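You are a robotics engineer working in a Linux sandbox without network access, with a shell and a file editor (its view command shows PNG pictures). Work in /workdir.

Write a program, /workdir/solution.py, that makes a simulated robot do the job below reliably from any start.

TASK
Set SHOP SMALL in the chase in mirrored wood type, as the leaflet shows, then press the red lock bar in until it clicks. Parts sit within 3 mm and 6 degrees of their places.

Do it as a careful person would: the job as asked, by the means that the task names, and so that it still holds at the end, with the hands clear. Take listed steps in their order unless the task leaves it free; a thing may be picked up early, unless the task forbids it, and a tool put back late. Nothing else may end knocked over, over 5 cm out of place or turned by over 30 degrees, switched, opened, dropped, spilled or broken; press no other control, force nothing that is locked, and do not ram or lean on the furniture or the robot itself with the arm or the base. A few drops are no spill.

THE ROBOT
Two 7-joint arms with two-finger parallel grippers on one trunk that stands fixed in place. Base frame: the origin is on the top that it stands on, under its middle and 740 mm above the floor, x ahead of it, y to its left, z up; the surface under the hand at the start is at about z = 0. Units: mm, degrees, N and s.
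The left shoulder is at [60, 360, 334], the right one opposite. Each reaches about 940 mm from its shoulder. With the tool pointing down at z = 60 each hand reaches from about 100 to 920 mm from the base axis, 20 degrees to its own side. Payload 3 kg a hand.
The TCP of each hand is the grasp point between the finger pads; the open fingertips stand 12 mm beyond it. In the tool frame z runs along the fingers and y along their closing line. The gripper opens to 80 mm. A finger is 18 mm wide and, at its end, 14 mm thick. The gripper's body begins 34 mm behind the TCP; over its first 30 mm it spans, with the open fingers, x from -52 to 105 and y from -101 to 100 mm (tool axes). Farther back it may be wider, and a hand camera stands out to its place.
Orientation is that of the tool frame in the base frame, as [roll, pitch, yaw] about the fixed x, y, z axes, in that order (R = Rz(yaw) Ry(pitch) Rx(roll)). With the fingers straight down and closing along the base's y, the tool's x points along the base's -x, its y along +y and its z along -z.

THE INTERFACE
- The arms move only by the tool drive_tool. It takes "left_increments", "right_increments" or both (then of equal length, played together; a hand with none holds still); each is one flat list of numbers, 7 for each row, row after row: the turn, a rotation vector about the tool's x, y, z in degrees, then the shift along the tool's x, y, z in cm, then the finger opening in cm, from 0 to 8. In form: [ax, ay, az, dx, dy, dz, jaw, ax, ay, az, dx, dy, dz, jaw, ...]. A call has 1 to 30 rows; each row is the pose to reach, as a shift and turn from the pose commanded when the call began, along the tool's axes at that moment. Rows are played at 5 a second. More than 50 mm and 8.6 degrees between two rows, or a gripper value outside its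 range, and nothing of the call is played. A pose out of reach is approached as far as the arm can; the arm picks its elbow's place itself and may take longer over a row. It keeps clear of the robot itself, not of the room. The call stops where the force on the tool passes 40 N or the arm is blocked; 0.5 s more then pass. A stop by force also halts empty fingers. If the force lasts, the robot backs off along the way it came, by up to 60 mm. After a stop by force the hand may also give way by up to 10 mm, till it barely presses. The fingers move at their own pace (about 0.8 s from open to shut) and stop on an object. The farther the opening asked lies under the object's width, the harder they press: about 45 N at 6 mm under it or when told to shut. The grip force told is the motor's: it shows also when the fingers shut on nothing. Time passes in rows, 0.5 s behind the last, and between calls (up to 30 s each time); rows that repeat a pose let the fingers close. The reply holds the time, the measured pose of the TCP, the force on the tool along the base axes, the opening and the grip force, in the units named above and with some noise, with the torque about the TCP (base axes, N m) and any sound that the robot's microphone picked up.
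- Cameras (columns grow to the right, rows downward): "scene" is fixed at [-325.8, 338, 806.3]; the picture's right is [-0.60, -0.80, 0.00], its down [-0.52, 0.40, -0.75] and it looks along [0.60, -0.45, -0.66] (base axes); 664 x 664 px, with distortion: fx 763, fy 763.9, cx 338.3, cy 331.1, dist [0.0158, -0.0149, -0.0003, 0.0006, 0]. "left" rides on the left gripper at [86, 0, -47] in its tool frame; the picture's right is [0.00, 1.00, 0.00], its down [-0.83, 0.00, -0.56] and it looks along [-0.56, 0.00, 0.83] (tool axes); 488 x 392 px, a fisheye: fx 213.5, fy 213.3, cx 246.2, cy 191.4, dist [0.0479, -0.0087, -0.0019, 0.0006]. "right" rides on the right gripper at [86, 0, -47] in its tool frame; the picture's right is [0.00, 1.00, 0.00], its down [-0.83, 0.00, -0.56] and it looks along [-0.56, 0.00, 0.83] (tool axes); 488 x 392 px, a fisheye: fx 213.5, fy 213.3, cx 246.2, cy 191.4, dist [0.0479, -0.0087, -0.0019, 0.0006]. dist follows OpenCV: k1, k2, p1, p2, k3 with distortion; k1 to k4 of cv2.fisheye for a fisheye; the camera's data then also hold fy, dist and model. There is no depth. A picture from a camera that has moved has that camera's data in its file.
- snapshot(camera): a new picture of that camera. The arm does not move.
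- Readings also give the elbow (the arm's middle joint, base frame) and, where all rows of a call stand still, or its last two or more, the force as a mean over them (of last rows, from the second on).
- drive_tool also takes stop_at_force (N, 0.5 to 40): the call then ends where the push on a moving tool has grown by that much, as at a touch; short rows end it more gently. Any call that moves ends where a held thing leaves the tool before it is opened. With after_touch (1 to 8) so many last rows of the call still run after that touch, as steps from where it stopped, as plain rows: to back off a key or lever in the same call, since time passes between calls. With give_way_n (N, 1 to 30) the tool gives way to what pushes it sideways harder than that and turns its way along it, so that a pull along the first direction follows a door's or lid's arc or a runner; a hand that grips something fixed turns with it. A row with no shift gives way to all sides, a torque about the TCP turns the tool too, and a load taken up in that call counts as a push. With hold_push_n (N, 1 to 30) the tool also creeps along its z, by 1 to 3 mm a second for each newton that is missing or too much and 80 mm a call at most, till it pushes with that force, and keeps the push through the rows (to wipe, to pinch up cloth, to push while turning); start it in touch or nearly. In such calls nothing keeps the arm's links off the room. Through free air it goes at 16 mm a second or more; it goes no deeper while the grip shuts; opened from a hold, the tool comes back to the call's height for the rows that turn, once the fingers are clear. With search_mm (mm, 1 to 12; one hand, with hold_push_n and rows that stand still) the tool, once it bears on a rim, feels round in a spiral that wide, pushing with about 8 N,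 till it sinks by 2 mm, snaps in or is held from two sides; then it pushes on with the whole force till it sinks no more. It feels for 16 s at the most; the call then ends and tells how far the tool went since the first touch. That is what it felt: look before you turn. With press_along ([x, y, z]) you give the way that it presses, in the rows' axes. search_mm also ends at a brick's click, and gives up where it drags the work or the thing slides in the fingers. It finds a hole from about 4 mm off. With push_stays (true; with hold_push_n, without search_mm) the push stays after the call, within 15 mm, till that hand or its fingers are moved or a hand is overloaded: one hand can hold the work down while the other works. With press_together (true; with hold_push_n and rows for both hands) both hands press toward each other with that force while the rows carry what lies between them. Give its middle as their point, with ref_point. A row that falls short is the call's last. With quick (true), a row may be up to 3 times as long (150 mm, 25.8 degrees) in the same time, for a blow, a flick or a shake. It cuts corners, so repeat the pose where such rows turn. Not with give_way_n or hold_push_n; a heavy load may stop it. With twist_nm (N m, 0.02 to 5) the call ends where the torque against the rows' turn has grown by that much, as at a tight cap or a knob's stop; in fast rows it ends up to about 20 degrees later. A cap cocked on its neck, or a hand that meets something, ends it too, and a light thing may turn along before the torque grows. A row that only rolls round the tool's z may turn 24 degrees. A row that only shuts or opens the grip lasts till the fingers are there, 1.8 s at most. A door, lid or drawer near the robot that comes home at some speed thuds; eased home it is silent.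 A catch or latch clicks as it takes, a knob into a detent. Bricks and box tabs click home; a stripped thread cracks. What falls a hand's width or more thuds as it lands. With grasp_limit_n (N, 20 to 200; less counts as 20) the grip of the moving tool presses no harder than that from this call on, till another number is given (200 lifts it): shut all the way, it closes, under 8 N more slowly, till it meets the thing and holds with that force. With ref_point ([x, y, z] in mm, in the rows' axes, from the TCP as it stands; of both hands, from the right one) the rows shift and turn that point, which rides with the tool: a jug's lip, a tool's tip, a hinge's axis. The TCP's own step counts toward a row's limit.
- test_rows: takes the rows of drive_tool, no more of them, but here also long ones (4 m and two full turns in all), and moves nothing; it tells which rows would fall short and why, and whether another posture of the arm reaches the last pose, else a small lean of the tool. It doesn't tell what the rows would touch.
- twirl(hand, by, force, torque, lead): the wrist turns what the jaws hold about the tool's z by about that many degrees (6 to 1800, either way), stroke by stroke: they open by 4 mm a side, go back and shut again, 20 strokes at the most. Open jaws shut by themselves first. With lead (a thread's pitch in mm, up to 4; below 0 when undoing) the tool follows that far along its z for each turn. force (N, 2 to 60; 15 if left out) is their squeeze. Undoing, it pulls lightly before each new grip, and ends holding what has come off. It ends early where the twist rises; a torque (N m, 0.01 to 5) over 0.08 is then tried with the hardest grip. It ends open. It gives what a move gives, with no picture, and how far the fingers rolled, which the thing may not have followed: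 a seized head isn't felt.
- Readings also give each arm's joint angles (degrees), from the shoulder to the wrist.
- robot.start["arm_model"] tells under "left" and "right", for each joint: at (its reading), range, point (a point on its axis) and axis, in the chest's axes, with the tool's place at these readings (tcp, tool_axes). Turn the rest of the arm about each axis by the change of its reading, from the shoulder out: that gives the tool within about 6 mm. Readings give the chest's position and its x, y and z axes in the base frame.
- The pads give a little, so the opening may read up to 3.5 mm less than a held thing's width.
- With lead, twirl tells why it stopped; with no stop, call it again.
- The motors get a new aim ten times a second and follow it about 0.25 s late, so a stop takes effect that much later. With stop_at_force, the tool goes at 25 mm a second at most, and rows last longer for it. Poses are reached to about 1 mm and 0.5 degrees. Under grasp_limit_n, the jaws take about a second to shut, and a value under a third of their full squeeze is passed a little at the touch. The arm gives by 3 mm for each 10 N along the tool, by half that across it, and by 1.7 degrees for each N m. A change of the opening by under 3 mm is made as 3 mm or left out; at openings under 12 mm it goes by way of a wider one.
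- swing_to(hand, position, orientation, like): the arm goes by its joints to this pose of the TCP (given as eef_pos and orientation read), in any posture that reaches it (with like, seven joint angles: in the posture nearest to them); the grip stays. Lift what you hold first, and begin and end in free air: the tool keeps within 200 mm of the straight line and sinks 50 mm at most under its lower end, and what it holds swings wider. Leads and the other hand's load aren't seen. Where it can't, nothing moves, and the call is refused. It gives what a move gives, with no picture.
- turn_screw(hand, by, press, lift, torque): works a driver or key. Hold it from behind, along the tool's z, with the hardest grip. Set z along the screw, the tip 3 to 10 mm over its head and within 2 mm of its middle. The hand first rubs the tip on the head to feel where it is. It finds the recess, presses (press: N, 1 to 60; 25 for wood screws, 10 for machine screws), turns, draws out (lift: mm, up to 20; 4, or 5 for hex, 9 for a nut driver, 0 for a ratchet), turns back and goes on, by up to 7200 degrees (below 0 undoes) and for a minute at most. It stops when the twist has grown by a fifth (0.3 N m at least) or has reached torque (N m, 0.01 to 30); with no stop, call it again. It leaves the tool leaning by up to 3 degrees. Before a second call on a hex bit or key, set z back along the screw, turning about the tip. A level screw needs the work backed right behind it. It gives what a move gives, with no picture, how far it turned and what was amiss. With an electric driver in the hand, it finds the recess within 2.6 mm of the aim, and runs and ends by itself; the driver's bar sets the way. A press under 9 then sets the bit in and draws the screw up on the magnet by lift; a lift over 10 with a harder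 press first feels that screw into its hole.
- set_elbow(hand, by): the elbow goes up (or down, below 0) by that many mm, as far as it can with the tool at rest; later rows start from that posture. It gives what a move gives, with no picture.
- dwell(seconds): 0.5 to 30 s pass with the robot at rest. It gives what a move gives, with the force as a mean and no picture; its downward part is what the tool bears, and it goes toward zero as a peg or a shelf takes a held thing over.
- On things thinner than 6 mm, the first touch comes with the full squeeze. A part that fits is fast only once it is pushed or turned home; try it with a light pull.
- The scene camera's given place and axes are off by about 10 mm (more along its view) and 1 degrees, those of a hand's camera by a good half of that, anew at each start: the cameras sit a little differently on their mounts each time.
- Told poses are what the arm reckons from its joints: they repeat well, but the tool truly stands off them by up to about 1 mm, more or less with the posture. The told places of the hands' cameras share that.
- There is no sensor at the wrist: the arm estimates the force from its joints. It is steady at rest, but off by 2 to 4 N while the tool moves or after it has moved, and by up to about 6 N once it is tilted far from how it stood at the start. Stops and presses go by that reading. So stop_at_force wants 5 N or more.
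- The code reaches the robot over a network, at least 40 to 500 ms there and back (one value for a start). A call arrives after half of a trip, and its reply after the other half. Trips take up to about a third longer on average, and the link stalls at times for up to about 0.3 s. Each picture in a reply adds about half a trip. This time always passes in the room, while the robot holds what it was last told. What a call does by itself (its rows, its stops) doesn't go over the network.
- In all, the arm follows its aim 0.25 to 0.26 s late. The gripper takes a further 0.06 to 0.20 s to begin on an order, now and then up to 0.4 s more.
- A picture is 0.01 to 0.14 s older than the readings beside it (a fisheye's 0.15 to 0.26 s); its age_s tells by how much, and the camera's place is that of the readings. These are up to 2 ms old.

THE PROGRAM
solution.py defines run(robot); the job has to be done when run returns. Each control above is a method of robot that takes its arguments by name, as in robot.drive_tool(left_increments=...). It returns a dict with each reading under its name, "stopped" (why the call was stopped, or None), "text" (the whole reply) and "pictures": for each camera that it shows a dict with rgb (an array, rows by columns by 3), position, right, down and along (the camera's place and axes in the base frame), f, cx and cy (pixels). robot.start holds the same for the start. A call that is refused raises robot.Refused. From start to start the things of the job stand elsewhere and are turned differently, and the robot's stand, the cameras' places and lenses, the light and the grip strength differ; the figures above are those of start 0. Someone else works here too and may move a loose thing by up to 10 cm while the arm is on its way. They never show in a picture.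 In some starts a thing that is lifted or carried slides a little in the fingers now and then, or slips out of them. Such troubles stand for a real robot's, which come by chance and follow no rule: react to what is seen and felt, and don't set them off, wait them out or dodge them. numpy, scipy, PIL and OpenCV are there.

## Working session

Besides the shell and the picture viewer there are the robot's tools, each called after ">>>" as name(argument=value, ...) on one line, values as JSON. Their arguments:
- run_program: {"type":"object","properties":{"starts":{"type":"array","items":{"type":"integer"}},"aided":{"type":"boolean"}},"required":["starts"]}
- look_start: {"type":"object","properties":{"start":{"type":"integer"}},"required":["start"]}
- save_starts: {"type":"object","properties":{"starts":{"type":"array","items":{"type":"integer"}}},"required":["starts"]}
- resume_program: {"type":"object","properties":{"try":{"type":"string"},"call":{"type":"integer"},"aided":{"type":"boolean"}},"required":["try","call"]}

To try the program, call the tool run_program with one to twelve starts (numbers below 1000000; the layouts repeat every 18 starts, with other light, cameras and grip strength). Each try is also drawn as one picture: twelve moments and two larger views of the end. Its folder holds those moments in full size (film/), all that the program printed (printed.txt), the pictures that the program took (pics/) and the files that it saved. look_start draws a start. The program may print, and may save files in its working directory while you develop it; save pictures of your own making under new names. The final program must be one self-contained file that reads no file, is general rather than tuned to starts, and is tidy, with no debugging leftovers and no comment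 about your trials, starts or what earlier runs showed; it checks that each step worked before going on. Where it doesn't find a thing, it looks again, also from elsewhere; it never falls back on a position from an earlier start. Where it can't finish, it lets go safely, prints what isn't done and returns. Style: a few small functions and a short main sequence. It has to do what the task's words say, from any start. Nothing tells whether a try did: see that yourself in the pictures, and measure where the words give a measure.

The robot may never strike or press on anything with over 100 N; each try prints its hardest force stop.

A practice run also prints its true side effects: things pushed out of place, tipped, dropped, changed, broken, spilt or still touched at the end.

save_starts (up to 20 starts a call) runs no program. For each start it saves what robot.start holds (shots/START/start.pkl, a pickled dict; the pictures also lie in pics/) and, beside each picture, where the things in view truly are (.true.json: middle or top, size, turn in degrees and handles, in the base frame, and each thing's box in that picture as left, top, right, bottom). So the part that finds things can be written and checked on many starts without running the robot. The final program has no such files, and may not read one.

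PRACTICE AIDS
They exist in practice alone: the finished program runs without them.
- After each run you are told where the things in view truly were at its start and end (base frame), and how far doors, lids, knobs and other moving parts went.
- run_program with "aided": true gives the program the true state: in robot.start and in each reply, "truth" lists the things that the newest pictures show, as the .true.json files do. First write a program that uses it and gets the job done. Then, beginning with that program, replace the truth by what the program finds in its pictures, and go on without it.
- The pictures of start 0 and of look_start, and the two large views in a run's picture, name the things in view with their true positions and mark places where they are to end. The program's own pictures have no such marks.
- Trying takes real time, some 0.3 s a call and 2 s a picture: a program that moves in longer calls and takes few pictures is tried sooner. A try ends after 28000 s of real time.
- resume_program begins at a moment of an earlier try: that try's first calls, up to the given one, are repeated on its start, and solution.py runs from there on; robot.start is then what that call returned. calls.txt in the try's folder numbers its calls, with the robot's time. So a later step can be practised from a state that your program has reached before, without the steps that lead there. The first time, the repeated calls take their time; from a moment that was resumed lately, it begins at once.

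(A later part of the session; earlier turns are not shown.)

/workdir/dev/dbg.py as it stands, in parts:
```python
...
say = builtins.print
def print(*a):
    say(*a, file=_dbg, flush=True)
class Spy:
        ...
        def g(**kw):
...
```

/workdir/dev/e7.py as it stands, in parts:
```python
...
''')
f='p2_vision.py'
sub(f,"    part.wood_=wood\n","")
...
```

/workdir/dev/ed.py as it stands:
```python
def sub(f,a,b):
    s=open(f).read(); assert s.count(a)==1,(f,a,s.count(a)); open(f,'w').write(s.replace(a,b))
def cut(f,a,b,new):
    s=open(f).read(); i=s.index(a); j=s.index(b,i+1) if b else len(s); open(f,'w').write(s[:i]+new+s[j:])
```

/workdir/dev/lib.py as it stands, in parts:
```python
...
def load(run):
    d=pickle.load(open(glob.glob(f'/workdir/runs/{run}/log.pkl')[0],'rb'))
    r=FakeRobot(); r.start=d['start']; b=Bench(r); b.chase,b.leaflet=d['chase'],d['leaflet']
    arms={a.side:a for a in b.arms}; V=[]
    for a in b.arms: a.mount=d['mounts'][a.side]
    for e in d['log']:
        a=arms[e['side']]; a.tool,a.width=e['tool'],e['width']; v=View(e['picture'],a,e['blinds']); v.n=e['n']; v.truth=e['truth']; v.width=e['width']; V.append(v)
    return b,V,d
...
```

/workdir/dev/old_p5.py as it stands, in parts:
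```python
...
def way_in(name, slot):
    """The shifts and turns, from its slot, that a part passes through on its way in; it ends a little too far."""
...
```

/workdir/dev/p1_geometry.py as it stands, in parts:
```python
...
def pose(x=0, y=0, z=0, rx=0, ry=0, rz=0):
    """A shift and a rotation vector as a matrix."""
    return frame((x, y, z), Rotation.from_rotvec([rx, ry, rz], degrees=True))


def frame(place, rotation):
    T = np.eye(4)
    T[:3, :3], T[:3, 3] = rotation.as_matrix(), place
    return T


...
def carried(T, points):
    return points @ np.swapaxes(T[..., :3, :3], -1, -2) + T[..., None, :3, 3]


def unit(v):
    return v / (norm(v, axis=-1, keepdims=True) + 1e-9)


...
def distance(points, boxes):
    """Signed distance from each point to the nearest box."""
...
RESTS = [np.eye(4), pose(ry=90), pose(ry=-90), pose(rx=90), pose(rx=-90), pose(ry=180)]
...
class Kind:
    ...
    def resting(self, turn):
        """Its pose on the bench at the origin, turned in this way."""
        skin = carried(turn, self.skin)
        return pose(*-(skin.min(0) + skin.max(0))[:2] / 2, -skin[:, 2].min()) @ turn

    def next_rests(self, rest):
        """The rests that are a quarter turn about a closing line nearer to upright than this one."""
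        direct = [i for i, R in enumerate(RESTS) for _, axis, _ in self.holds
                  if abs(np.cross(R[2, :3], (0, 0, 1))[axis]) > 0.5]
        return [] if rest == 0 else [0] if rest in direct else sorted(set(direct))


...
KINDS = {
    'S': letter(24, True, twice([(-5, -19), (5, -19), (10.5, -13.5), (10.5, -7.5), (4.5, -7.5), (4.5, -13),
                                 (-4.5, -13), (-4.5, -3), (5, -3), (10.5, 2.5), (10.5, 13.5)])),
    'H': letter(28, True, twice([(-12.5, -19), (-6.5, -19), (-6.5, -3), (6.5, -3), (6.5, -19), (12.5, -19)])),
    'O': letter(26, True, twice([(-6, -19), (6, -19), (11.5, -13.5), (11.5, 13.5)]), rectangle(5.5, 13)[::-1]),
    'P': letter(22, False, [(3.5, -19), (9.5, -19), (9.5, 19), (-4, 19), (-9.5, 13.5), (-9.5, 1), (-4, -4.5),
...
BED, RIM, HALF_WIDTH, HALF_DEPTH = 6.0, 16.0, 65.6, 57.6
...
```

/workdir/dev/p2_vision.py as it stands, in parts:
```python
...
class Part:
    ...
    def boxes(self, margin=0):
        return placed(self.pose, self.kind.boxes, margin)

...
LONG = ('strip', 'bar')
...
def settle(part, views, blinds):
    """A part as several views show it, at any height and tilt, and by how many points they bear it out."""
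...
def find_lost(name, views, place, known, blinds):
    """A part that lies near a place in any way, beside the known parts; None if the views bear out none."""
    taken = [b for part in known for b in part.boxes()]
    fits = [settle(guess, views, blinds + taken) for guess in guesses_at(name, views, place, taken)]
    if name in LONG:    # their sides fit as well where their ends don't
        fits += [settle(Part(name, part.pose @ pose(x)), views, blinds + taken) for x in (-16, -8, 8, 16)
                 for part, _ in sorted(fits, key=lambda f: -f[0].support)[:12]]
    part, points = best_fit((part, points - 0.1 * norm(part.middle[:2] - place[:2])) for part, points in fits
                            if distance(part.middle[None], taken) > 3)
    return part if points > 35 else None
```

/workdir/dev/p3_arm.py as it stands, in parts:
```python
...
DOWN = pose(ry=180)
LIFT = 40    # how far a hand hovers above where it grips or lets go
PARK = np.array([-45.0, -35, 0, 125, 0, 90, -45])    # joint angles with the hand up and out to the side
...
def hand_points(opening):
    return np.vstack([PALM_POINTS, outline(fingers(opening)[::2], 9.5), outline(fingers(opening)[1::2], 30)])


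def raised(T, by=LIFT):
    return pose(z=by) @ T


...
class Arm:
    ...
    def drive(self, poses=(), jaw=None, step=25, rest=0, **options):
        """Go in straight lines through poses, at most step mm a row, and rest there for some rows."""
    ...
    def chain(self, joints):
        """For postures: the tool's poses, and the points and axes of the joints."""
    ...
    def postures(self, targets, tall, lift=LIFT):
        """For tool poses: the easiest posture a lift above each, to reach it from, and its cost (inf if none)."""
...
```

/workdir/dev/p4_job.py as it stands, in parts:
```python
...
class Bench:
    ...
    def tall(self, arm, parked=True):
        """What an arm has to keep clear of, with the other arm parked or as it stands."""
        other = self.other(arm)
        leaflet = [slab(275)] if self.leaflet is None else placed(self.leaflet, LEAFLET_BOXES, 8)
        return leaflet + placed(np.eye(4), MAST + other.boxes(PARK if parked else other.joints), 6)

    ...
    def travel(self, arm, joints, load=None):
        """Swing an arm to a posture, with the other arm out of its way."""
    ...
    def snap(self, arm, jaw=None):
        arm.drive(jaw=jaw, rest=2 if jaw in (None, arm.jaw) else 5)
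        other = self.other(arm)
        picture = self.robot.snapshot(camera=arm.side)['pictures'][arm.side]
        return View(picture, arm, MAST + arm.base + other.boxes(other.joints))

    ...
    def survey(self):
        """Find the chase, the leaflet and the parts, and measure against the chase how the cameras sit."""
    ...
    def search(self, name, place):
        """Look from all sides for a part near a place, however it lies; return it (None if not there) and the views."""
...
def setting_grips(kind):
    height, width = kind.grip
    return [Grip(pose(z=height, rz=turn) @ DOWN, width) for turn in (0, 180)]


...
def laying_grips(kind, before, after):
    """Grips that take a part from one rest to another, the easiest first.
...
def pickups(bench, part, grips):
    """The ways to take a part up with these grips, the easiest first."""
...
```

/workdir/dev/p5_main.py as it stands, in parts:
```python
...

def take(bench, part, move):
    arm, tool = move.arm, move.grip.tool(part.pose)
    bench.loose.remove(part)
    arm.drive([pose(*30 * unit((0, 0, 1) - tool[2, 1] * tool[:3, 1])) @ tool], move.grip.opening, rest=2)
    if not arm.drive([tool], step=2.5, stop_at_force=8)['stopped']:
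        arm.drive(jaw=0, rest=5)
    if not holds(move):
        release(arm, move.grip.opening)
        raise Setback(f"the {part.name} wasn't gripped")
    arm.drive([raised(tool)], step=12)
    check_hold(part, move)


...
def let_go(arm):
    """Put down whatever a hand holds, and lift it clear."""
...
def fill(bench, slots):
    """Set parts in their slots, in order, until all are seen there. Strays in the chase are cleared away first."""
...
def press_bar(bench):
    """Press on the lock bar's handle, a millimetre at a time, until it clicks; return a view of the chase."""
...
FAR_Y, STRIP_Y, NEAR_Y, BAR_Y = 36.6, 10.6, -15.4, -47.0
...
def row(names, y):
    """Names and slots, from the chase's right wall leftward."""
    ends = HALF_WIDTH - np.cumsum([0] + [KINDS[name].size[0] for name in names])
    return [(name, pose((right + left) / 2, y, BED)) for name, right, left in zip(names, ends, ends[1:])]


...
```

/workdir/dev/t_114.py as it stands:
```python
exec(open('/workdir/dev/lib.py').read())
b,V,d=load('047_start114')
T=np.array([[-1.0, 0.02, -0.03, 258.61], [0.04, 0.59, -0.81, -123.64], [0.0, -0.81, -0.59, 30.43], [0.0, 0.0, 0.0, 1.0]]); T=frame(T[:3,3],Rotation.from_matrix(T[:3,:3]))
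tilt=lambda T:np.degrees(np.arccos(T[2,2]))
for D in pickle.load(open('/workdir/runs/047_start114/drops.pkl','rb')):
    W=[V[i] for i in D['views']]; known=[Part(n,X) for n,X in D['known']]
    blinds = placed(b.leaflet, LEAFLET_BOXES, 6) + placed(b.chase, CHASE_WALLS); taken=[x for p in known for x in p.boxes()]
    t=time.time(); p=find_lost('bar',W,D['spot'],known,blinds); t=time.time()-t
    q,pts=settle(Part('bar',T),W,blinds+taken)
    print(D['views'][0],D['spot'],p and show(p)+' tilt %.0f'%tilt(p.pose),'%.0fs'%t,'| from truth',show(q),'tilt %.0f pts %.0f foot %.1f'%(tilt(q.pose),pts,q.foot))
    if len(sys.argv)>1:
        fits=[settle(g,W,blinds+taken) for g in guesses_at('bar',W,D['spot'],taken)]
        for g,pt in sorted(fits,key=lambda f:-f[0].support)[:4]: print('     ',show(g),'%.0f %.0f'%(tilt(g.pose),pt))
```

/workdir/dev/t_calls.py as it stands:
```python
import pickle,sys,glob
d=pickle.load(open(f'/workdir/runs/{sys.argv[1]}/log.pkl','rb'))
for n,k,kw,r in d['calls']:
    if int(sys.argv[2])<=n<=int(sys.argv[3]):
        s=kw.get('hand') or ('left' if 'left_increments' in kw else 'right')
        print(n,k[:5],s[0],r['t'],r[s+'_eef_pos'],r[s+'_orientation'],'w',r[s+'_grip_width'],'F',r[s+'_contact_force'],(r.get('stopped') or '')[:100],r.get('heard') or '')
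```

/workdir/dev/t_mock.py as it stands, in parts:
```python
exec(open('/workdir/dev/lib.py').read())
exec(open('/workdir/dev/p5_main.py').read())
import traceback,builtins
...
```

```bash
cd /workdir/dev; python - <<'E'
from ed import *
f='p2_vision.py'
sub(f,"""    if name in LONG:    # their sides fit as well where their ends don't
        fits += [settle(Part(name, part.pose @ pose(x)), views, blinds + taken) for x in (-16, -8, 8, 16)
                 for part, _ in sorted(fits, key=lambda f: -f[0].support)[:12]]
""","""    if name in LONG:    # their sides fit nearly as well when slid or rolled a little
        nudges = [pose(x) for x in (-16, -8, 8, 16)] + [pose(rx=-25), pose(rx=25)]
        fits += [settle(Part(name, part.pose @ nudge), views, blinds + taken) for nudge in nudges
                 for part, _ in sorted(fits, key=lambda f: -f[0].support)[:12]]
""")
f='p5_main.py'
sub(f,"""def take(bench, part, move):
    arm, tool = move.arm, move.grip.tool(part.pose)
    bench.loose.remove(part)
    arm.drive([pose(*30 * unit((0, 0, 1) - tool[2, 1] * tool[:3, 1])) @ tool], move.grip.opening, rest=2)
""","""def way_in(part, tool, opening):
    \"\"\"The poses that lead to a grip: from above, or along the fingers if the part overhangs them.\"\"\"
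    above = [pose(*mm * unit((0, 0, 1) - tool[2, 1] * tool[:3, 1])) @ tool for mm in (30, 22, 14, 7)]
    if distance(carried(np.array(above), hand_points(opening)), part.boxes()).min() > 0:
        return above[:1]
    behind = tool @ pose(z=-30)
    return [raised(behind, LIFT - (behind - tool)[2, 3]), behind]


def take(bench, part, move):
    arm, tool = move.arm, move.grip.tool(part.pose)
    bench.loose.remove(part)
    arm.drive(way_in(part, tool, move.grip.opening), move.grip.opening, rest=2)
""")
E
python t_114.py | cut -c1-90; cat > t_114b.py <<'E'
exec(open('/workdir/dev/lib.py').read()); exec(open('/workdir/dev/p5_main.py').read())
b,V,d=load('047_start114')
for a in b.arms: a.joints=PARK.copy(); a.tool=a.chain(PARK[None])[0][0]; a.parked=True
slots = row([*'SHOP', 'block'], FAR_Y) + [('strip', pose(0, STRIP_Y, BED))] + row('SMALL', NEAR_Y)
b.set = [Part(n, b.chase @ T) for n, T in slots]
T=np.array([[-1.0, 0.02, -0.03, 258.61], [0.04, 0.59, -0.81, -123.64], [0.0, -0.81, -0.59, 30.43], [0.0, 0.0, 0.0, 1.0]]); T=frame(T[:3,3],Rotation.from_matrix(T[:3,:3]))
p,_=settle(Part('bar',T),V[52:56],[]); b.loose=[p]
for after in (0,4):
  for m in pickups(b,p,laying_grips(p.kind,4,after))[:10]:
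    X=m.grip.tool(p.pose); w=way_in(p,X,m.grip.opening)
    back=distance(carried(np.array([X@pose(z=-k) for k in (0,10,20,30)]),hand_points(m.grip.opening)),p.boxes()).min()
    print(after,m.arm.side,'%.1f'%m.cost,m.grip.width,X[:3,3],'lean %.0f'%np.degrees(np.arccos(-X[2,2])),len(w),'%.1f'%back)
# for parts at rest the way in should always be from above
for n in ('L','M','block','strip','bar'):
    k=KINDS[n]
    for r in range(6):
        q=Part(n,k.resting(RESTS[r]))
        G=[g for a in [*k.next_rests(r),r] for g in laying_grips(k,r,a)]
        print(n,r,len(G),sum(len(way_in(q,g.tool(q.pose),g.opening))>1 for g in G),end=' | ')
    print()
E
python t_114b.py
```

```text
10 [ 257. -138.    0.] bar(256.4,-137.6,21.2 y-2.5 r0 s0.90) tilt 126 24s | from truth bar
14 [ 250. -130.    0.] bar(256.2,-137.8,20.7 y177.5 r0 s0.91) tilt 126 24s | from truth ba
18 [ 250. -130.    0.] bar(256.6,-137.8,20.4 y177.5 r0 s0.84) tilt 126 25s | from truth ba
44 [ 310 -105] bar(255.1,-126.3,18.6 y-2.3 r0 s0.73) tilt 151 26s | from truth bar(256.0,-
48 [ 255.1 -126.3   18.6] bar(256.1,-137.2,21.6 y-2.4 r0 s0.95) tilt 127 25s | from truth 
52 [ 255.1 -126.3   18.6] bar(255.9,-137.1,21.8 y-2.5 r0 s0.98) tilt 127 25s | from truth 
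56 [ 100 -105] bar(257.7,-138.2,20.6 y177.4 r0 s0.94) tilt 127 22s | from truth bar(257.8,
61 [ 257.7 -149.5   99.9] bar(256.0,-136.8,20.5 y177.1 r0 s0.88) tilt 126 25s | from truth
66 [ 254.2 -128.8  100.2] bar(256.1,-136.9,21.0 y-2.9 r0 s0.88) tilt 126 24s | from truth 
4 left 1.7 50 [ 255.5 -146.9   22.6] lean 14 2 0.1
4 left 1.9 50 [ 255.5 -146.9   22.6] lean 14 2 0.1
4 left 2.0 50 [ 255.4 -147.7   22.4] lean 22 2 1.2
4 left 2.1 50 [ 255.4 -148.6   29.4] lean 14 2 0.1
4 left 2.1 50 [ 255.4 -148.8   25.1] lean 22 2 1.2
4 left 2.2 50 [ 255.4 -147.7   22.4] lean 22 2 1.2
4 left 2.3 50 [ 255.4 -148.8   25.1] lean 22 2 1.2
4 left 2.3 50 [ 255.4 -148.6   29.4] lean 14 2 0.1
4 left 2.3 50 [ 255.3 -150.3   28.9] lean 22 2 1.2
4 left 2.5 50 [ 255.3 -150.3   28.9] lean 22 2 1.2
L 0 496 0 | L 1 422 0 | L 2 422 0 | L 3 691 0 | L 4 691 0 | L 5 606 0 | 
M 0 496 0 | M 1 734 0 | M 2 734 0 | M 3 703 0 | M 4 703 0 | M 5 580 0 | 
block 0 302 0 | block 1 630 0 | block 2 630 0 | block 3 681 0 | block 4 681 0 | block 5 328 0 | 
strip 0 162 0 | strip 1 684 0 | strip 2 684 0 | strip 3 28 0 | strip 4 28 0 | strip 5 198 0 | 
bar 0 98 0 | bar 1 376 0 | bar 2 376 0 | bar 3 178 0 | bar 4 178 0 | bar 5 0 0 | 
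```

```bash
cd /workdir/dev; python - <<'E'
from ed import *
f='p2_vision.py'
sub(f,"""    if name in LONG:    # their sides fit nearly as well when slid or rolled a little
        nudges = [pose(x) for x in (-16, -8, 8, 16)] + [pose(rx=-25), pose(rx=25)]
        fits += [settle(Part(name, part.pose @ nudge), views, blinds + taken) for nudge in nudges
                 for part, _ in sorted(fits, key=lambda f: -f[0].support)[:12]]
""","""    if name in LONG:    # their sides fit just as well when slid along
        fits += [settle(Part(name, part.pose @ pose(x)), views, blinds + taken) for x in (-16, -8, 8, 16)
                 for part, _ in sorted(fits, key=lambda f: -f[0].support)[:12]]
""")
E
cat > x_114.py <<'E'
def job(bench):
    bench.survey()
    bench.loose = []
    slots = row([*'SHOP', 'block'], FAR_Y) + [('strip', pose(0, STRIP_Y, BED))] + row('SMALL', NEAR_Y)
    bench.set = [Part(n, bench.chase @ T) for n, T in slots]
    bench.search('bar', np.array((272., -76, 100)))
    fill(bench, [('bar', pose(0, BAR_Y, BED))])
    press_bar(bench)
E
./mk.sh p1_geometry.py p2_vision.py p3_arm.py p4_job.py p5_main.py dbg.py x_job.py x_114.py
```

```text
built
```

>>> resume_program(try="046_start114", call=403, aided=true)

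```text
start 114: the program ran to its end; ended at 1066 s after 142 calls; force stops 0; side effects: none; picture: runs/048_start114/film.png
truly, at the start (base frame, mm): type letter s middle [172.0, 192.0, 12.0], turned 61.0 degrees; type letter h middle [296.0, 286.0, 12.0], turned 75.0 degrees; type letter o middle [364.0, 109.0, 12.0], turned 53.0 degrees; type letter p middle [172.0, 70.0, 12.0], turned 171.0 degrees; type letter s middle [103.0, 232.0, 12.0], turned -149.0 degrees; type letter m middle [270.0, 79.0, 12.0], turned -4.0 degrees; type letter a middle [121.0, -66.0, 12.0], turned 129.0 degrees; type letter l middle [189.0, 367.0, 12.0], turned -23.0 degrees; type letter l middle [376.0, 414.0, 12.0], turned 111.0 degrees; spacing block middle [285.0, -234.0, 9.0], turned 109.0 degrees; spacing strip middle [333.0, -342.0, 9.0], turned -83.0 degrees; lock bar middle [83.0, -219.0, 10.0], turned -69.0 degrees; type setting leaflet middle [591.0, -35.0, 133.0], turned -90.0 degrees
truly, at the end (base frame, mm): type letter s middle [367.0, -104.0, 18.0], turned 90.0 degrees; type letter h middle [366.0, -77.0, 18.0], turned 90.0 degrees; type letter o middle [366.0, -50.0, 18.0], turned 90.0 degrees; type letter p middle [366.0, -26.0, 18.0], turned -90.0 degrees; type letter s middle [314.0, -102.0, 18.0], turned 90.0 degrees; type letter m middle [314.0, -73.0, 18.0], turned -90.0 degrees; type letter a middle [314.0, -40.0, 18.0], turned -90.0 degrees; type letter l middle [314.0, -14.0, 18.0], turned -90.0 degrees; type letter l middle [314.0, 6.0, 18.0], turned -90.0 degrees; spacing block middle [366.0, 0.0, 15.0], turned 90.0 degrees; spacing strip middle [340.0, -50.0, 15.0], turned -90.0 degrees; lock bar middle [283.0, -50.0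, 24.0], turned 90.0 degrees; type setting leaflet middle [591.0, -35.0, 133.0], turned -90.0 degrees
DONE
cpu 48 searches 1
```

```bash
cd /workdir/runs; cut -c1-200 048_start114/dbg.txt
```

```text
#64 search bar [272. -76. 100.] 4 views from 10 bar(256.1,-138.3,20.7 y-2.5 r0 s0.81) rest 3 true [([256.0, -138.0, 22.0], -3.0, 127)]
#67 take bar(256.1,-138.3,20.7 y-2.5 r0 s0.81) left 5.5 lean 21 0 0 LAY 3>3 [ 316.4 -307.    10. ] w50
held bar [ 1.3  0.6 -0.3  0.3  0.  -0.1] 0.94
#85 take bar(329.5,-321.3,10.1 y44.8 r143 s1.00) right 3.4 lean 45 0 0 LAY 3>0 [360.7 277.7   1.7] w50
held bar [-0.4  0.3  0.5  0.  -0.2 -0.3] 0.98
#103 take bar(359.7,277.0,18.4 y0.1 r227 s0.89) right -1.6 lean 2 0 0 SET w12
held bar [ 1.4  0.5  0.5  0.   0.4 -0.1] 0.80
    [ 0  0 -2] -> [ 0.1 -0.3  1.6] [-0.3, 0.0, -0.2]
set bar [-1.6  0.   0. ] 0.79 True
   #138 t=1061 drive_tool  snap
pressed 15 -0.22614009693400305 [-2.2, -6.7, 18.1] True
```

```bash
cd /workdir/dev; cat > x_bardrop.py <<'E'
SEED, COUNT = 1, 8
def drop(bench, part, rng):
    grips = [g for g in laying_grips(part.kind, 0, 0) if g.width in (50, 10)][:30] or setting_grips(part.kind)
    move = (pickups(bench, part, grips) or pickups(bench, part, setting_grips(part.kind)))[0]
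    arm = move.arm; bench.travel(arm, move.start); bench.snap(arm, 80)
    take(bench, part, move)
    for _ in range(60):
        at = carried(bench.chase, np.array([[rng.uniform(-115, 115), rng.uniform(-110, 60), 0]]))[0]
        T = pose(*at[:2], rng.uniform(80, 100), rz=rng.choice([0, 90, 180, 270]) + rng.normal(0, 20)) @ pose(rx=rng.uniform(-10, 10), ry=rng.uniform(-60, 60)) @ DOWN
        j, c = arm.postures(T[None], bench.tall(arm), 0)
        if c[0] < 3 and carried(T, move.grip.load(part.kind))[:, 2].min() > 40: break
    arm.drive([raised(arm.tool, 30)])
    bench.travel(arm, j[0], move.grip.load(part.kind))
    a = rng.uniform(0, 6.28)
    arm.drive([pose(40 * np.cos(a), 40 * np.sin(a)) @ arm.tool], jaw=min(80, move.grip.width + 30), step=15, rest=2)
    let_go(arm)
    bench.failed, bench.laid = [], []
    return bench.search(part.name, arm.tool[:3, 3])
def job(bench):
    bench.survey()
    slots = row([*'SHOP', 'block'], FAR_Y) + [('strip', pose(0, STRIP_Y, BED))] + row('SMALL', NEAR_Y)
    bench.set = [Part(n, bench.chase @ T) for n, T in slots]
    bench.loose = [p for p in bench.loose if p.name == 'bar']
    rng = np.random.default_rng(SEED)
    fill(bench, [('bar', pose(0, BAR_Y, BED))])
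    for i in range(COUNT):
        part = bench.set.pop(); bench.loose.append(part)
        print('=== DROP', i)
        drop(bench, part, rng)
        t = [t for t in bench.robot.truth if 'bar' in t['name']]; n = bench.robot.n
        say('drop', i, t and (t[0]['centre'], t[0]['yaw'], t[0]['tilt']), end=' ')
        fill(bench, [('bar', pose(0, BAR_Y, BED))])
        t = [t for t in bench.robot.truth if 'bar' in t['name']]
        say('->', t and t[0]['centre'], bench.robot.n - n, 'calls')
E
./mk.sh p1_geometry.py p2_vision.py p3_arm.py p4_job.py p5_main.py dbg.py x_job.py x_bardrop.py
```

```text
built
```

>>> resume_program(try="048_start114", call=383, aided=true)

```text
start 114: the program ran to its end; ended at 1036 s after 132 calls; force stops 0; side effects: none; picture: runs/049_start114/film.png
truly, at the start (base frame, mm): type letter s middle [172.0, 192.0, 12.0], turned 61.0 degrees; type letter h middle [296.0, 286.0, 12.0], turned 75.0 degrees; type letter o middle [364.0, 109.0, 12.0], turned 53.0 degrees; type letter p middle [172.0, 70.0, 12.0], turned 171.0 degrees; type letter s middle [103.0, 232.0, 12.0], turned -149.0 degrees; type letter m middle [270.0, 79.0, 12.0], turned -4.0 degrees; type letter a middle [121.0, -66.0, 12.0], turned 129.0 degrees; type letter l middle [189.0, 367.0, 12.0], turned -23.0 degrees; type letter l middle [376.0, 414.0, 12.0], turned 111.0 degrees; spacing block middle [285.0, -234.0, 9.0], turned 109.0 degrees; spacing strip middle [333.0, -342.0, 9.0], turned -83.0 degrees; lock bar middle [83.0, -219.0, 10.0], turned -69.0 degrees; type setting leaflet middle [591.0, -35.0, 133.0], turned -90.0 degrees
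truly, at the end (base frame, mm): type letter s middle [367.0, -104.0, 18.0], turned 90.0 degrees; type letter h middle [366.0, -78.0, 18.0], turned 90.0 degrees; type letter o middle [367.0, -51.0, 18.0], turned 90.0 degrees; type letter p middle [367.0, -26.0, 18.0], turned -90.0 degrees; type letter s middle [314.0, -102.0, 18.0], turned 90.0 degrees; type letter m middle [314.0, -73.0, 18.0], turned -90.0 degrees; type letter a middle [314.0, -40.0, 18.0], turned -90.0 degrees; type letter l middle [314.0, -14.0, 18.0], turned -90.0 degrees; type letter l middle [315.0, 6.0, 18.0], turned -90.0 degrees; spacing block middle [367.0, 0.0, 15.0], turned 90.0 degrees; spacing strip middle [340.0, -50.0, 15.0], turned -90.0 degrees; lock bar middle [283.0, -50.0, 25.0], turned -90.0 degrees; type setting leaflet middle [591.0, -35.0, 133.0], turned -90.0 degrees
FAILED TypeError("'NoneType' object is not subscriptable")
cpu 69 searches 1
```

```bash
cd /workdir/runs; cut -c1-200 049_start114/dbg.txt
```

```text
#53 take bar(83.1,-220.0,10.3 y-68.8 r125 s0.99) left 7.7 lean 23 0 0 LAY 3>3 [287.5 206.8  10. ] w15
   #59 t=854 swing_to stopped (left hand): the held thing left the tool; the commanded pose is now the measured  None
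SETBACK the left arm didn't arrive: stopped (left hand): the held thing left the tool; the commanded pose is now the measured one 59
#75 search bar [272.8 -74.4 100.4] 4 views from 11 bar(252.3,-247.9,10.0 y-5.3 r0 s1.00) rest 3 true [([252.0, -246.0, 10.0], -5.0, 90)]
#78 take bar(252.3,-247.9,10.0 y-5.3 r0 s1.00) left 4.9 lean 0 0 0 LAY 3>3 [ 251.5 -260.5   10. ] w50
held bar [ 2.6  0.2  0.1 -0.1  0.1 -0.2] 0.99
#94 take bar(271.3,-260.3,10.0 y89.8 r270 s0.89) left 3.8 lean 22 0 0 LAY 3>0 [302.  217.7   1.7] w50
held bar [ 0.5  0.1  1.6 -0.  -0.4  0.1] 1.00
#114 take bar(302.7,217.0,18.4 y44.8 r209 s0.93) right -1.6 lean 1 0 0 SET w12
held bar [ 0.2 -0.1  0.5  0.   0.4 -0.1] 0.71
    [ 0  0 -2] -> [-0.4 -0.4  1.3] [2.6, -1.9, -1.3]
set bar [ 1.5  0.5 -0.3] 0.77 True
=== DROP 0
Traceback (most recent call last):
  File "solution.py", line 1599, in run
    job(bench); say('DONE')
    ~~~^^^^^^^
  File "solution.py", line 1634, in job
    drop(bench, part, rng)
    ~~~~^^^^^^^^^^^^^^^^^^
  File "solution.py", line 1611, in drop
    take(bench, part, move)
    ~~~~^^^^^^^^^^^^^^^^^^^
  File "solution.py", line 1583, in take
    print('#%d take' % bench.robot.n, show(part), move.arm.side, '%.1f' % move.cost, 'lean %.0f' % np.degrees(np.arccos(-(part.pose @ move.grip.pose)[2, 2].clip(-1, 1))), move.grip.twist, move.grip.sh
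                                                                                                                                                                                                        
  File "solution.py", line 126, in rest_of
    return int(np.argmax([rest[2, :3] @ T[2, :3] for rest in RESTS]))
                                        ~^^^^^^^
TypeError: 'NoneType' object is not subscriptable
```

```bash
cd /workdir/runs; python ../dev/t_calls.py 049_start114 53 61 | cut -c1-150; for f in */dbg.txt; do grep -A3 -E "take bar.* w15" $f | grep -E "take bar.* w15|held bar|SETBACK" | head -4 | cut -c1-130 | sed "s|^|${f%/*} |"; done
```

```text
54 drive l 843.2 [73.8, -166.0, 52.8] [178.8, -22.5, -68.2] w 27.1 F [1.4, -0.4, -0.3]  
55 drive l 846.5 [73.8, -166.4, 22.7] [178.8, -22.5, -68.2] w 27.1 F [1.7, 1.4, 1.2]  
56 drive l 848.4 [73.8, -166.1, 23.1] [178.4, -22.6, -68.4] w 14.0 F [1.8, 0.8, 1.4]  
57 drive l 850.6 [74.0, -166.9, 62.7] [178.6, -22.2, -68.4] w 14.3 F [2.5, 1.4, -1.8]  
58 swing l 853.1 [209.0, -125.7, 73.3] [173.3, -18.0, -14.3] w 14.3 F [0.6, -1.1, -0.6]  
59 swing l 854.5 [274.6, -73.7, 80.3] [172.6, -15.0, 17.5] w 0.0 F [0.6, -1.2, 0.6] stopped (left hand): the held thing left the tool; the commanded p
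60 drive l 856.0 [273.1, -74.8, 79.4] [172.7, -14.9, 17.1] w 0.0 F [0.3, -0.7, 0.6]  
61 drive l 857.2 [272.8, -74.4, 100.4] [172.7, -14.9, 17.1] w 0.0 F [0.8, -1.2, 0.0]  
028_start2 #370 take bar(184.8,-165.4,10.0 y-13.9 r121 s1.00) left 5.0 lean 7 0 0 LAY 3>3 [363.1 243.1  10. ] w15
028_start2 SETBACK the left arm didn't arrive: stopped (left hand): the held thing left the tool; the commanded pose is now the measured one 
028_start6 #391 take bar(83.1,-218.8,10.1 y-68.7 r332 s1.00) left 6.7 lean 0 0 0 LAY 3>3 [ 299.7 -337.7   10. ] w15
028_start6 held bar [ 0.6  0.2 -2.6  0.   1.2  0.2] 0.88
028_start6 held bar [-1.3 -0.2  2.1  0.1  2.9 -0.3] 1.00
029_start0 #365 take bar(576.4,-454.8,10.1 y118.9 r284 s1.00) right 4.7 lean 0 0 0 LAY 3>3 [277.9 107.5  10. ] w15
029_start0 held bar [ 0.3  0.  -0.  -0.  -0.1  0. ] 1.00
029_start0 held bar [ 0.2  0.1 -0.1  0.1  0.4 -0.4] 1.00
029_start13 #426 take bar(229.3,-347.6,10.3 y5.2 r127 s1.00) left 6.4 lean 22 0 0 LAY 3>3 [344.6 242.5  10. ] w15
029_start13 held bar [ 0.4  0.   1.   0.1 -4.4  0.2] 1.00
029_start13 held bar [-1.4 -0.3  1.6  0.1 -1.8  0. ] 1.00
029_start14 #463 take bar(233.0,-305.2,10.3 y10.2 r359 s0.99) left 5.6 lean 15 0 0 LAY 3>3 [330.6 327.4  10. ] w15
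029_start14 held bar [ 0.5  0.1  0.6  0.  -0.3  0. ] 0.95
029_start14 held bar [-0.2 -0.3  1.9  0.1 -2.2  0.2] 1.00
030_start18 #367 take bar(576.7,-454.4,10.1 y118.6 r307 s1.00) right 4.7 lean 0 0 0 LAY 3>3 [277.7 107.5  10. ] w15
030_start18 held bar [-0.1  0.2 -0.4 -0.   0.2  0.1] 0.96
030_start24 #448 take bar(82.7,-219.2,10.1 y-68.8 r344 s0.99) left 6.3 lean 0 0 0 LAY 3>3 [ 342.4 -332.7   10. ] w15
030_start24 held bar [-0.3  0.1 -3.5  0.   1.4  0.1] 0.92
030_start24 held bar [-0.4 -0.   1.   0.  -0.8 -0.1] 1.00
033_start31 #350 take bar(229.2,-347.3,10.1 y5.3 r318 s0.98) left 6.6 lean 7 0 0 LAY 3>3 [360.2 278.4  10. ] w15
033_start31 held bar [ 0.1  0.2  0.7 -0.  -0.  -0.2] 0.99
033_start31 held bar [-0.2  0.   1.   0.1 -0.3 -0.2] 0.91
033_start32 #416 take bar(233.5,-304.7,10.4 y10.2 r305 s0.96) left 5.2 lean 1 0 0 LAY 3>3 [ 251.9 -260.2   10. ] w15
033_start32 held bar [ 0.1  0.1  0.  -0.  -0.   0.1] 1.00
033_start32 held bar [-0.9  0.2  1.  -0.1 -0.6  0. ] 1.00
033_start35 #373 take bar(114.3,-57.6,10.2 y-84.3 r308 s0.98) left 5.5 lean 0 0 0 LAY 3>3 [ 251.6 -259.6   10. ] w15
033_start35 held bar [-0.4  0.   0.5  0.   0.1 -0. ] 0.97
034_start42 #450 take bar(82.9,-219.5,10.0 y-68.8 r333 s0.99) left 6.4 lean 0 0 0 LAY 3>3 [ 342.7 -333.    10. ] w15
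034_start42 held bar [ 0.3  0.  -2.3  0.   0.   0.1] 0.58
034_start42 held bar [-0.7  0.   2.1  0.1  1.3 -0.4] 0.90
034_start49 #358 take bar(229.2,-347.3,10.1 y5.3 r133 s0.99) left 6.4 lean 22 0 0 LAY 3>3 [343.6 242.7  10. ] w15
034_start49 held bar [-0.1  0.3 -0.6  0.  -0.   0. ] 1.00
034_start49 held bar [-0.3  0.5  0.3 -0.1  0.  -0.1] 1.00
035_start50 #406 take bar(233.3,-303.7,10.2 y10.2 r292 s1.00) left 5.4 lean 7 0 0 LAY 3>3 [ 311.7 -319.2   10. ] w15
035_start50 held bar [-0.9  0.   1.  -0.  -0.4 -0.1] 0.99
035_start50 held bar [-0.4 -0.3  1.2  0.1 -0.4 -0.1] 0.99
035_start53 #387 take bar(114.6,-57.0,10.1 y-84.3 r308 s1.00) left 5.6 lean 0 0 0 LAY 3>3 [ 252.3 -259.3   10. ] w15
035_start53 held bar [-0.3  0.2  1.   0.  -0.   0. ] 1.00
035_start53 held bar [-1.3  0.   1.5  0.1  0.5 -0.5] 0.61
035_start60 #387 take bar(83.2,-219.3,10.1 y-68.8 r324 s0.99) left 6.4 lean 0 0 0 LAY 3>3 [ 342.6 -332.7   10. ] w15
035_start60 SETBACK the bar slipped out 391
035_start60 #428 take bar(81.6,-216.0,10.0 y-69.4 r0 s0.90) left 7.6 lean 22 0 0 LAY 3>3 [287.5 207.3  10. ] w15
035_start60 SETBACK the left arm didn't arrive: stopped (left hand): the held thing left the tool; the commanded pose is now the measured one 
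049_start114 #53 take bar(83.1,-220.0,10.3 y-68.8 r125 s0.99) left 7.7 lean 23 0 0 LAY 3>3 [287.5 206.8  10. ] w15
049_start114 SETBACK the left arm didn't arrive: stopped (left hand): the held thing left the tool; the commanded pose is now the measured one 
```

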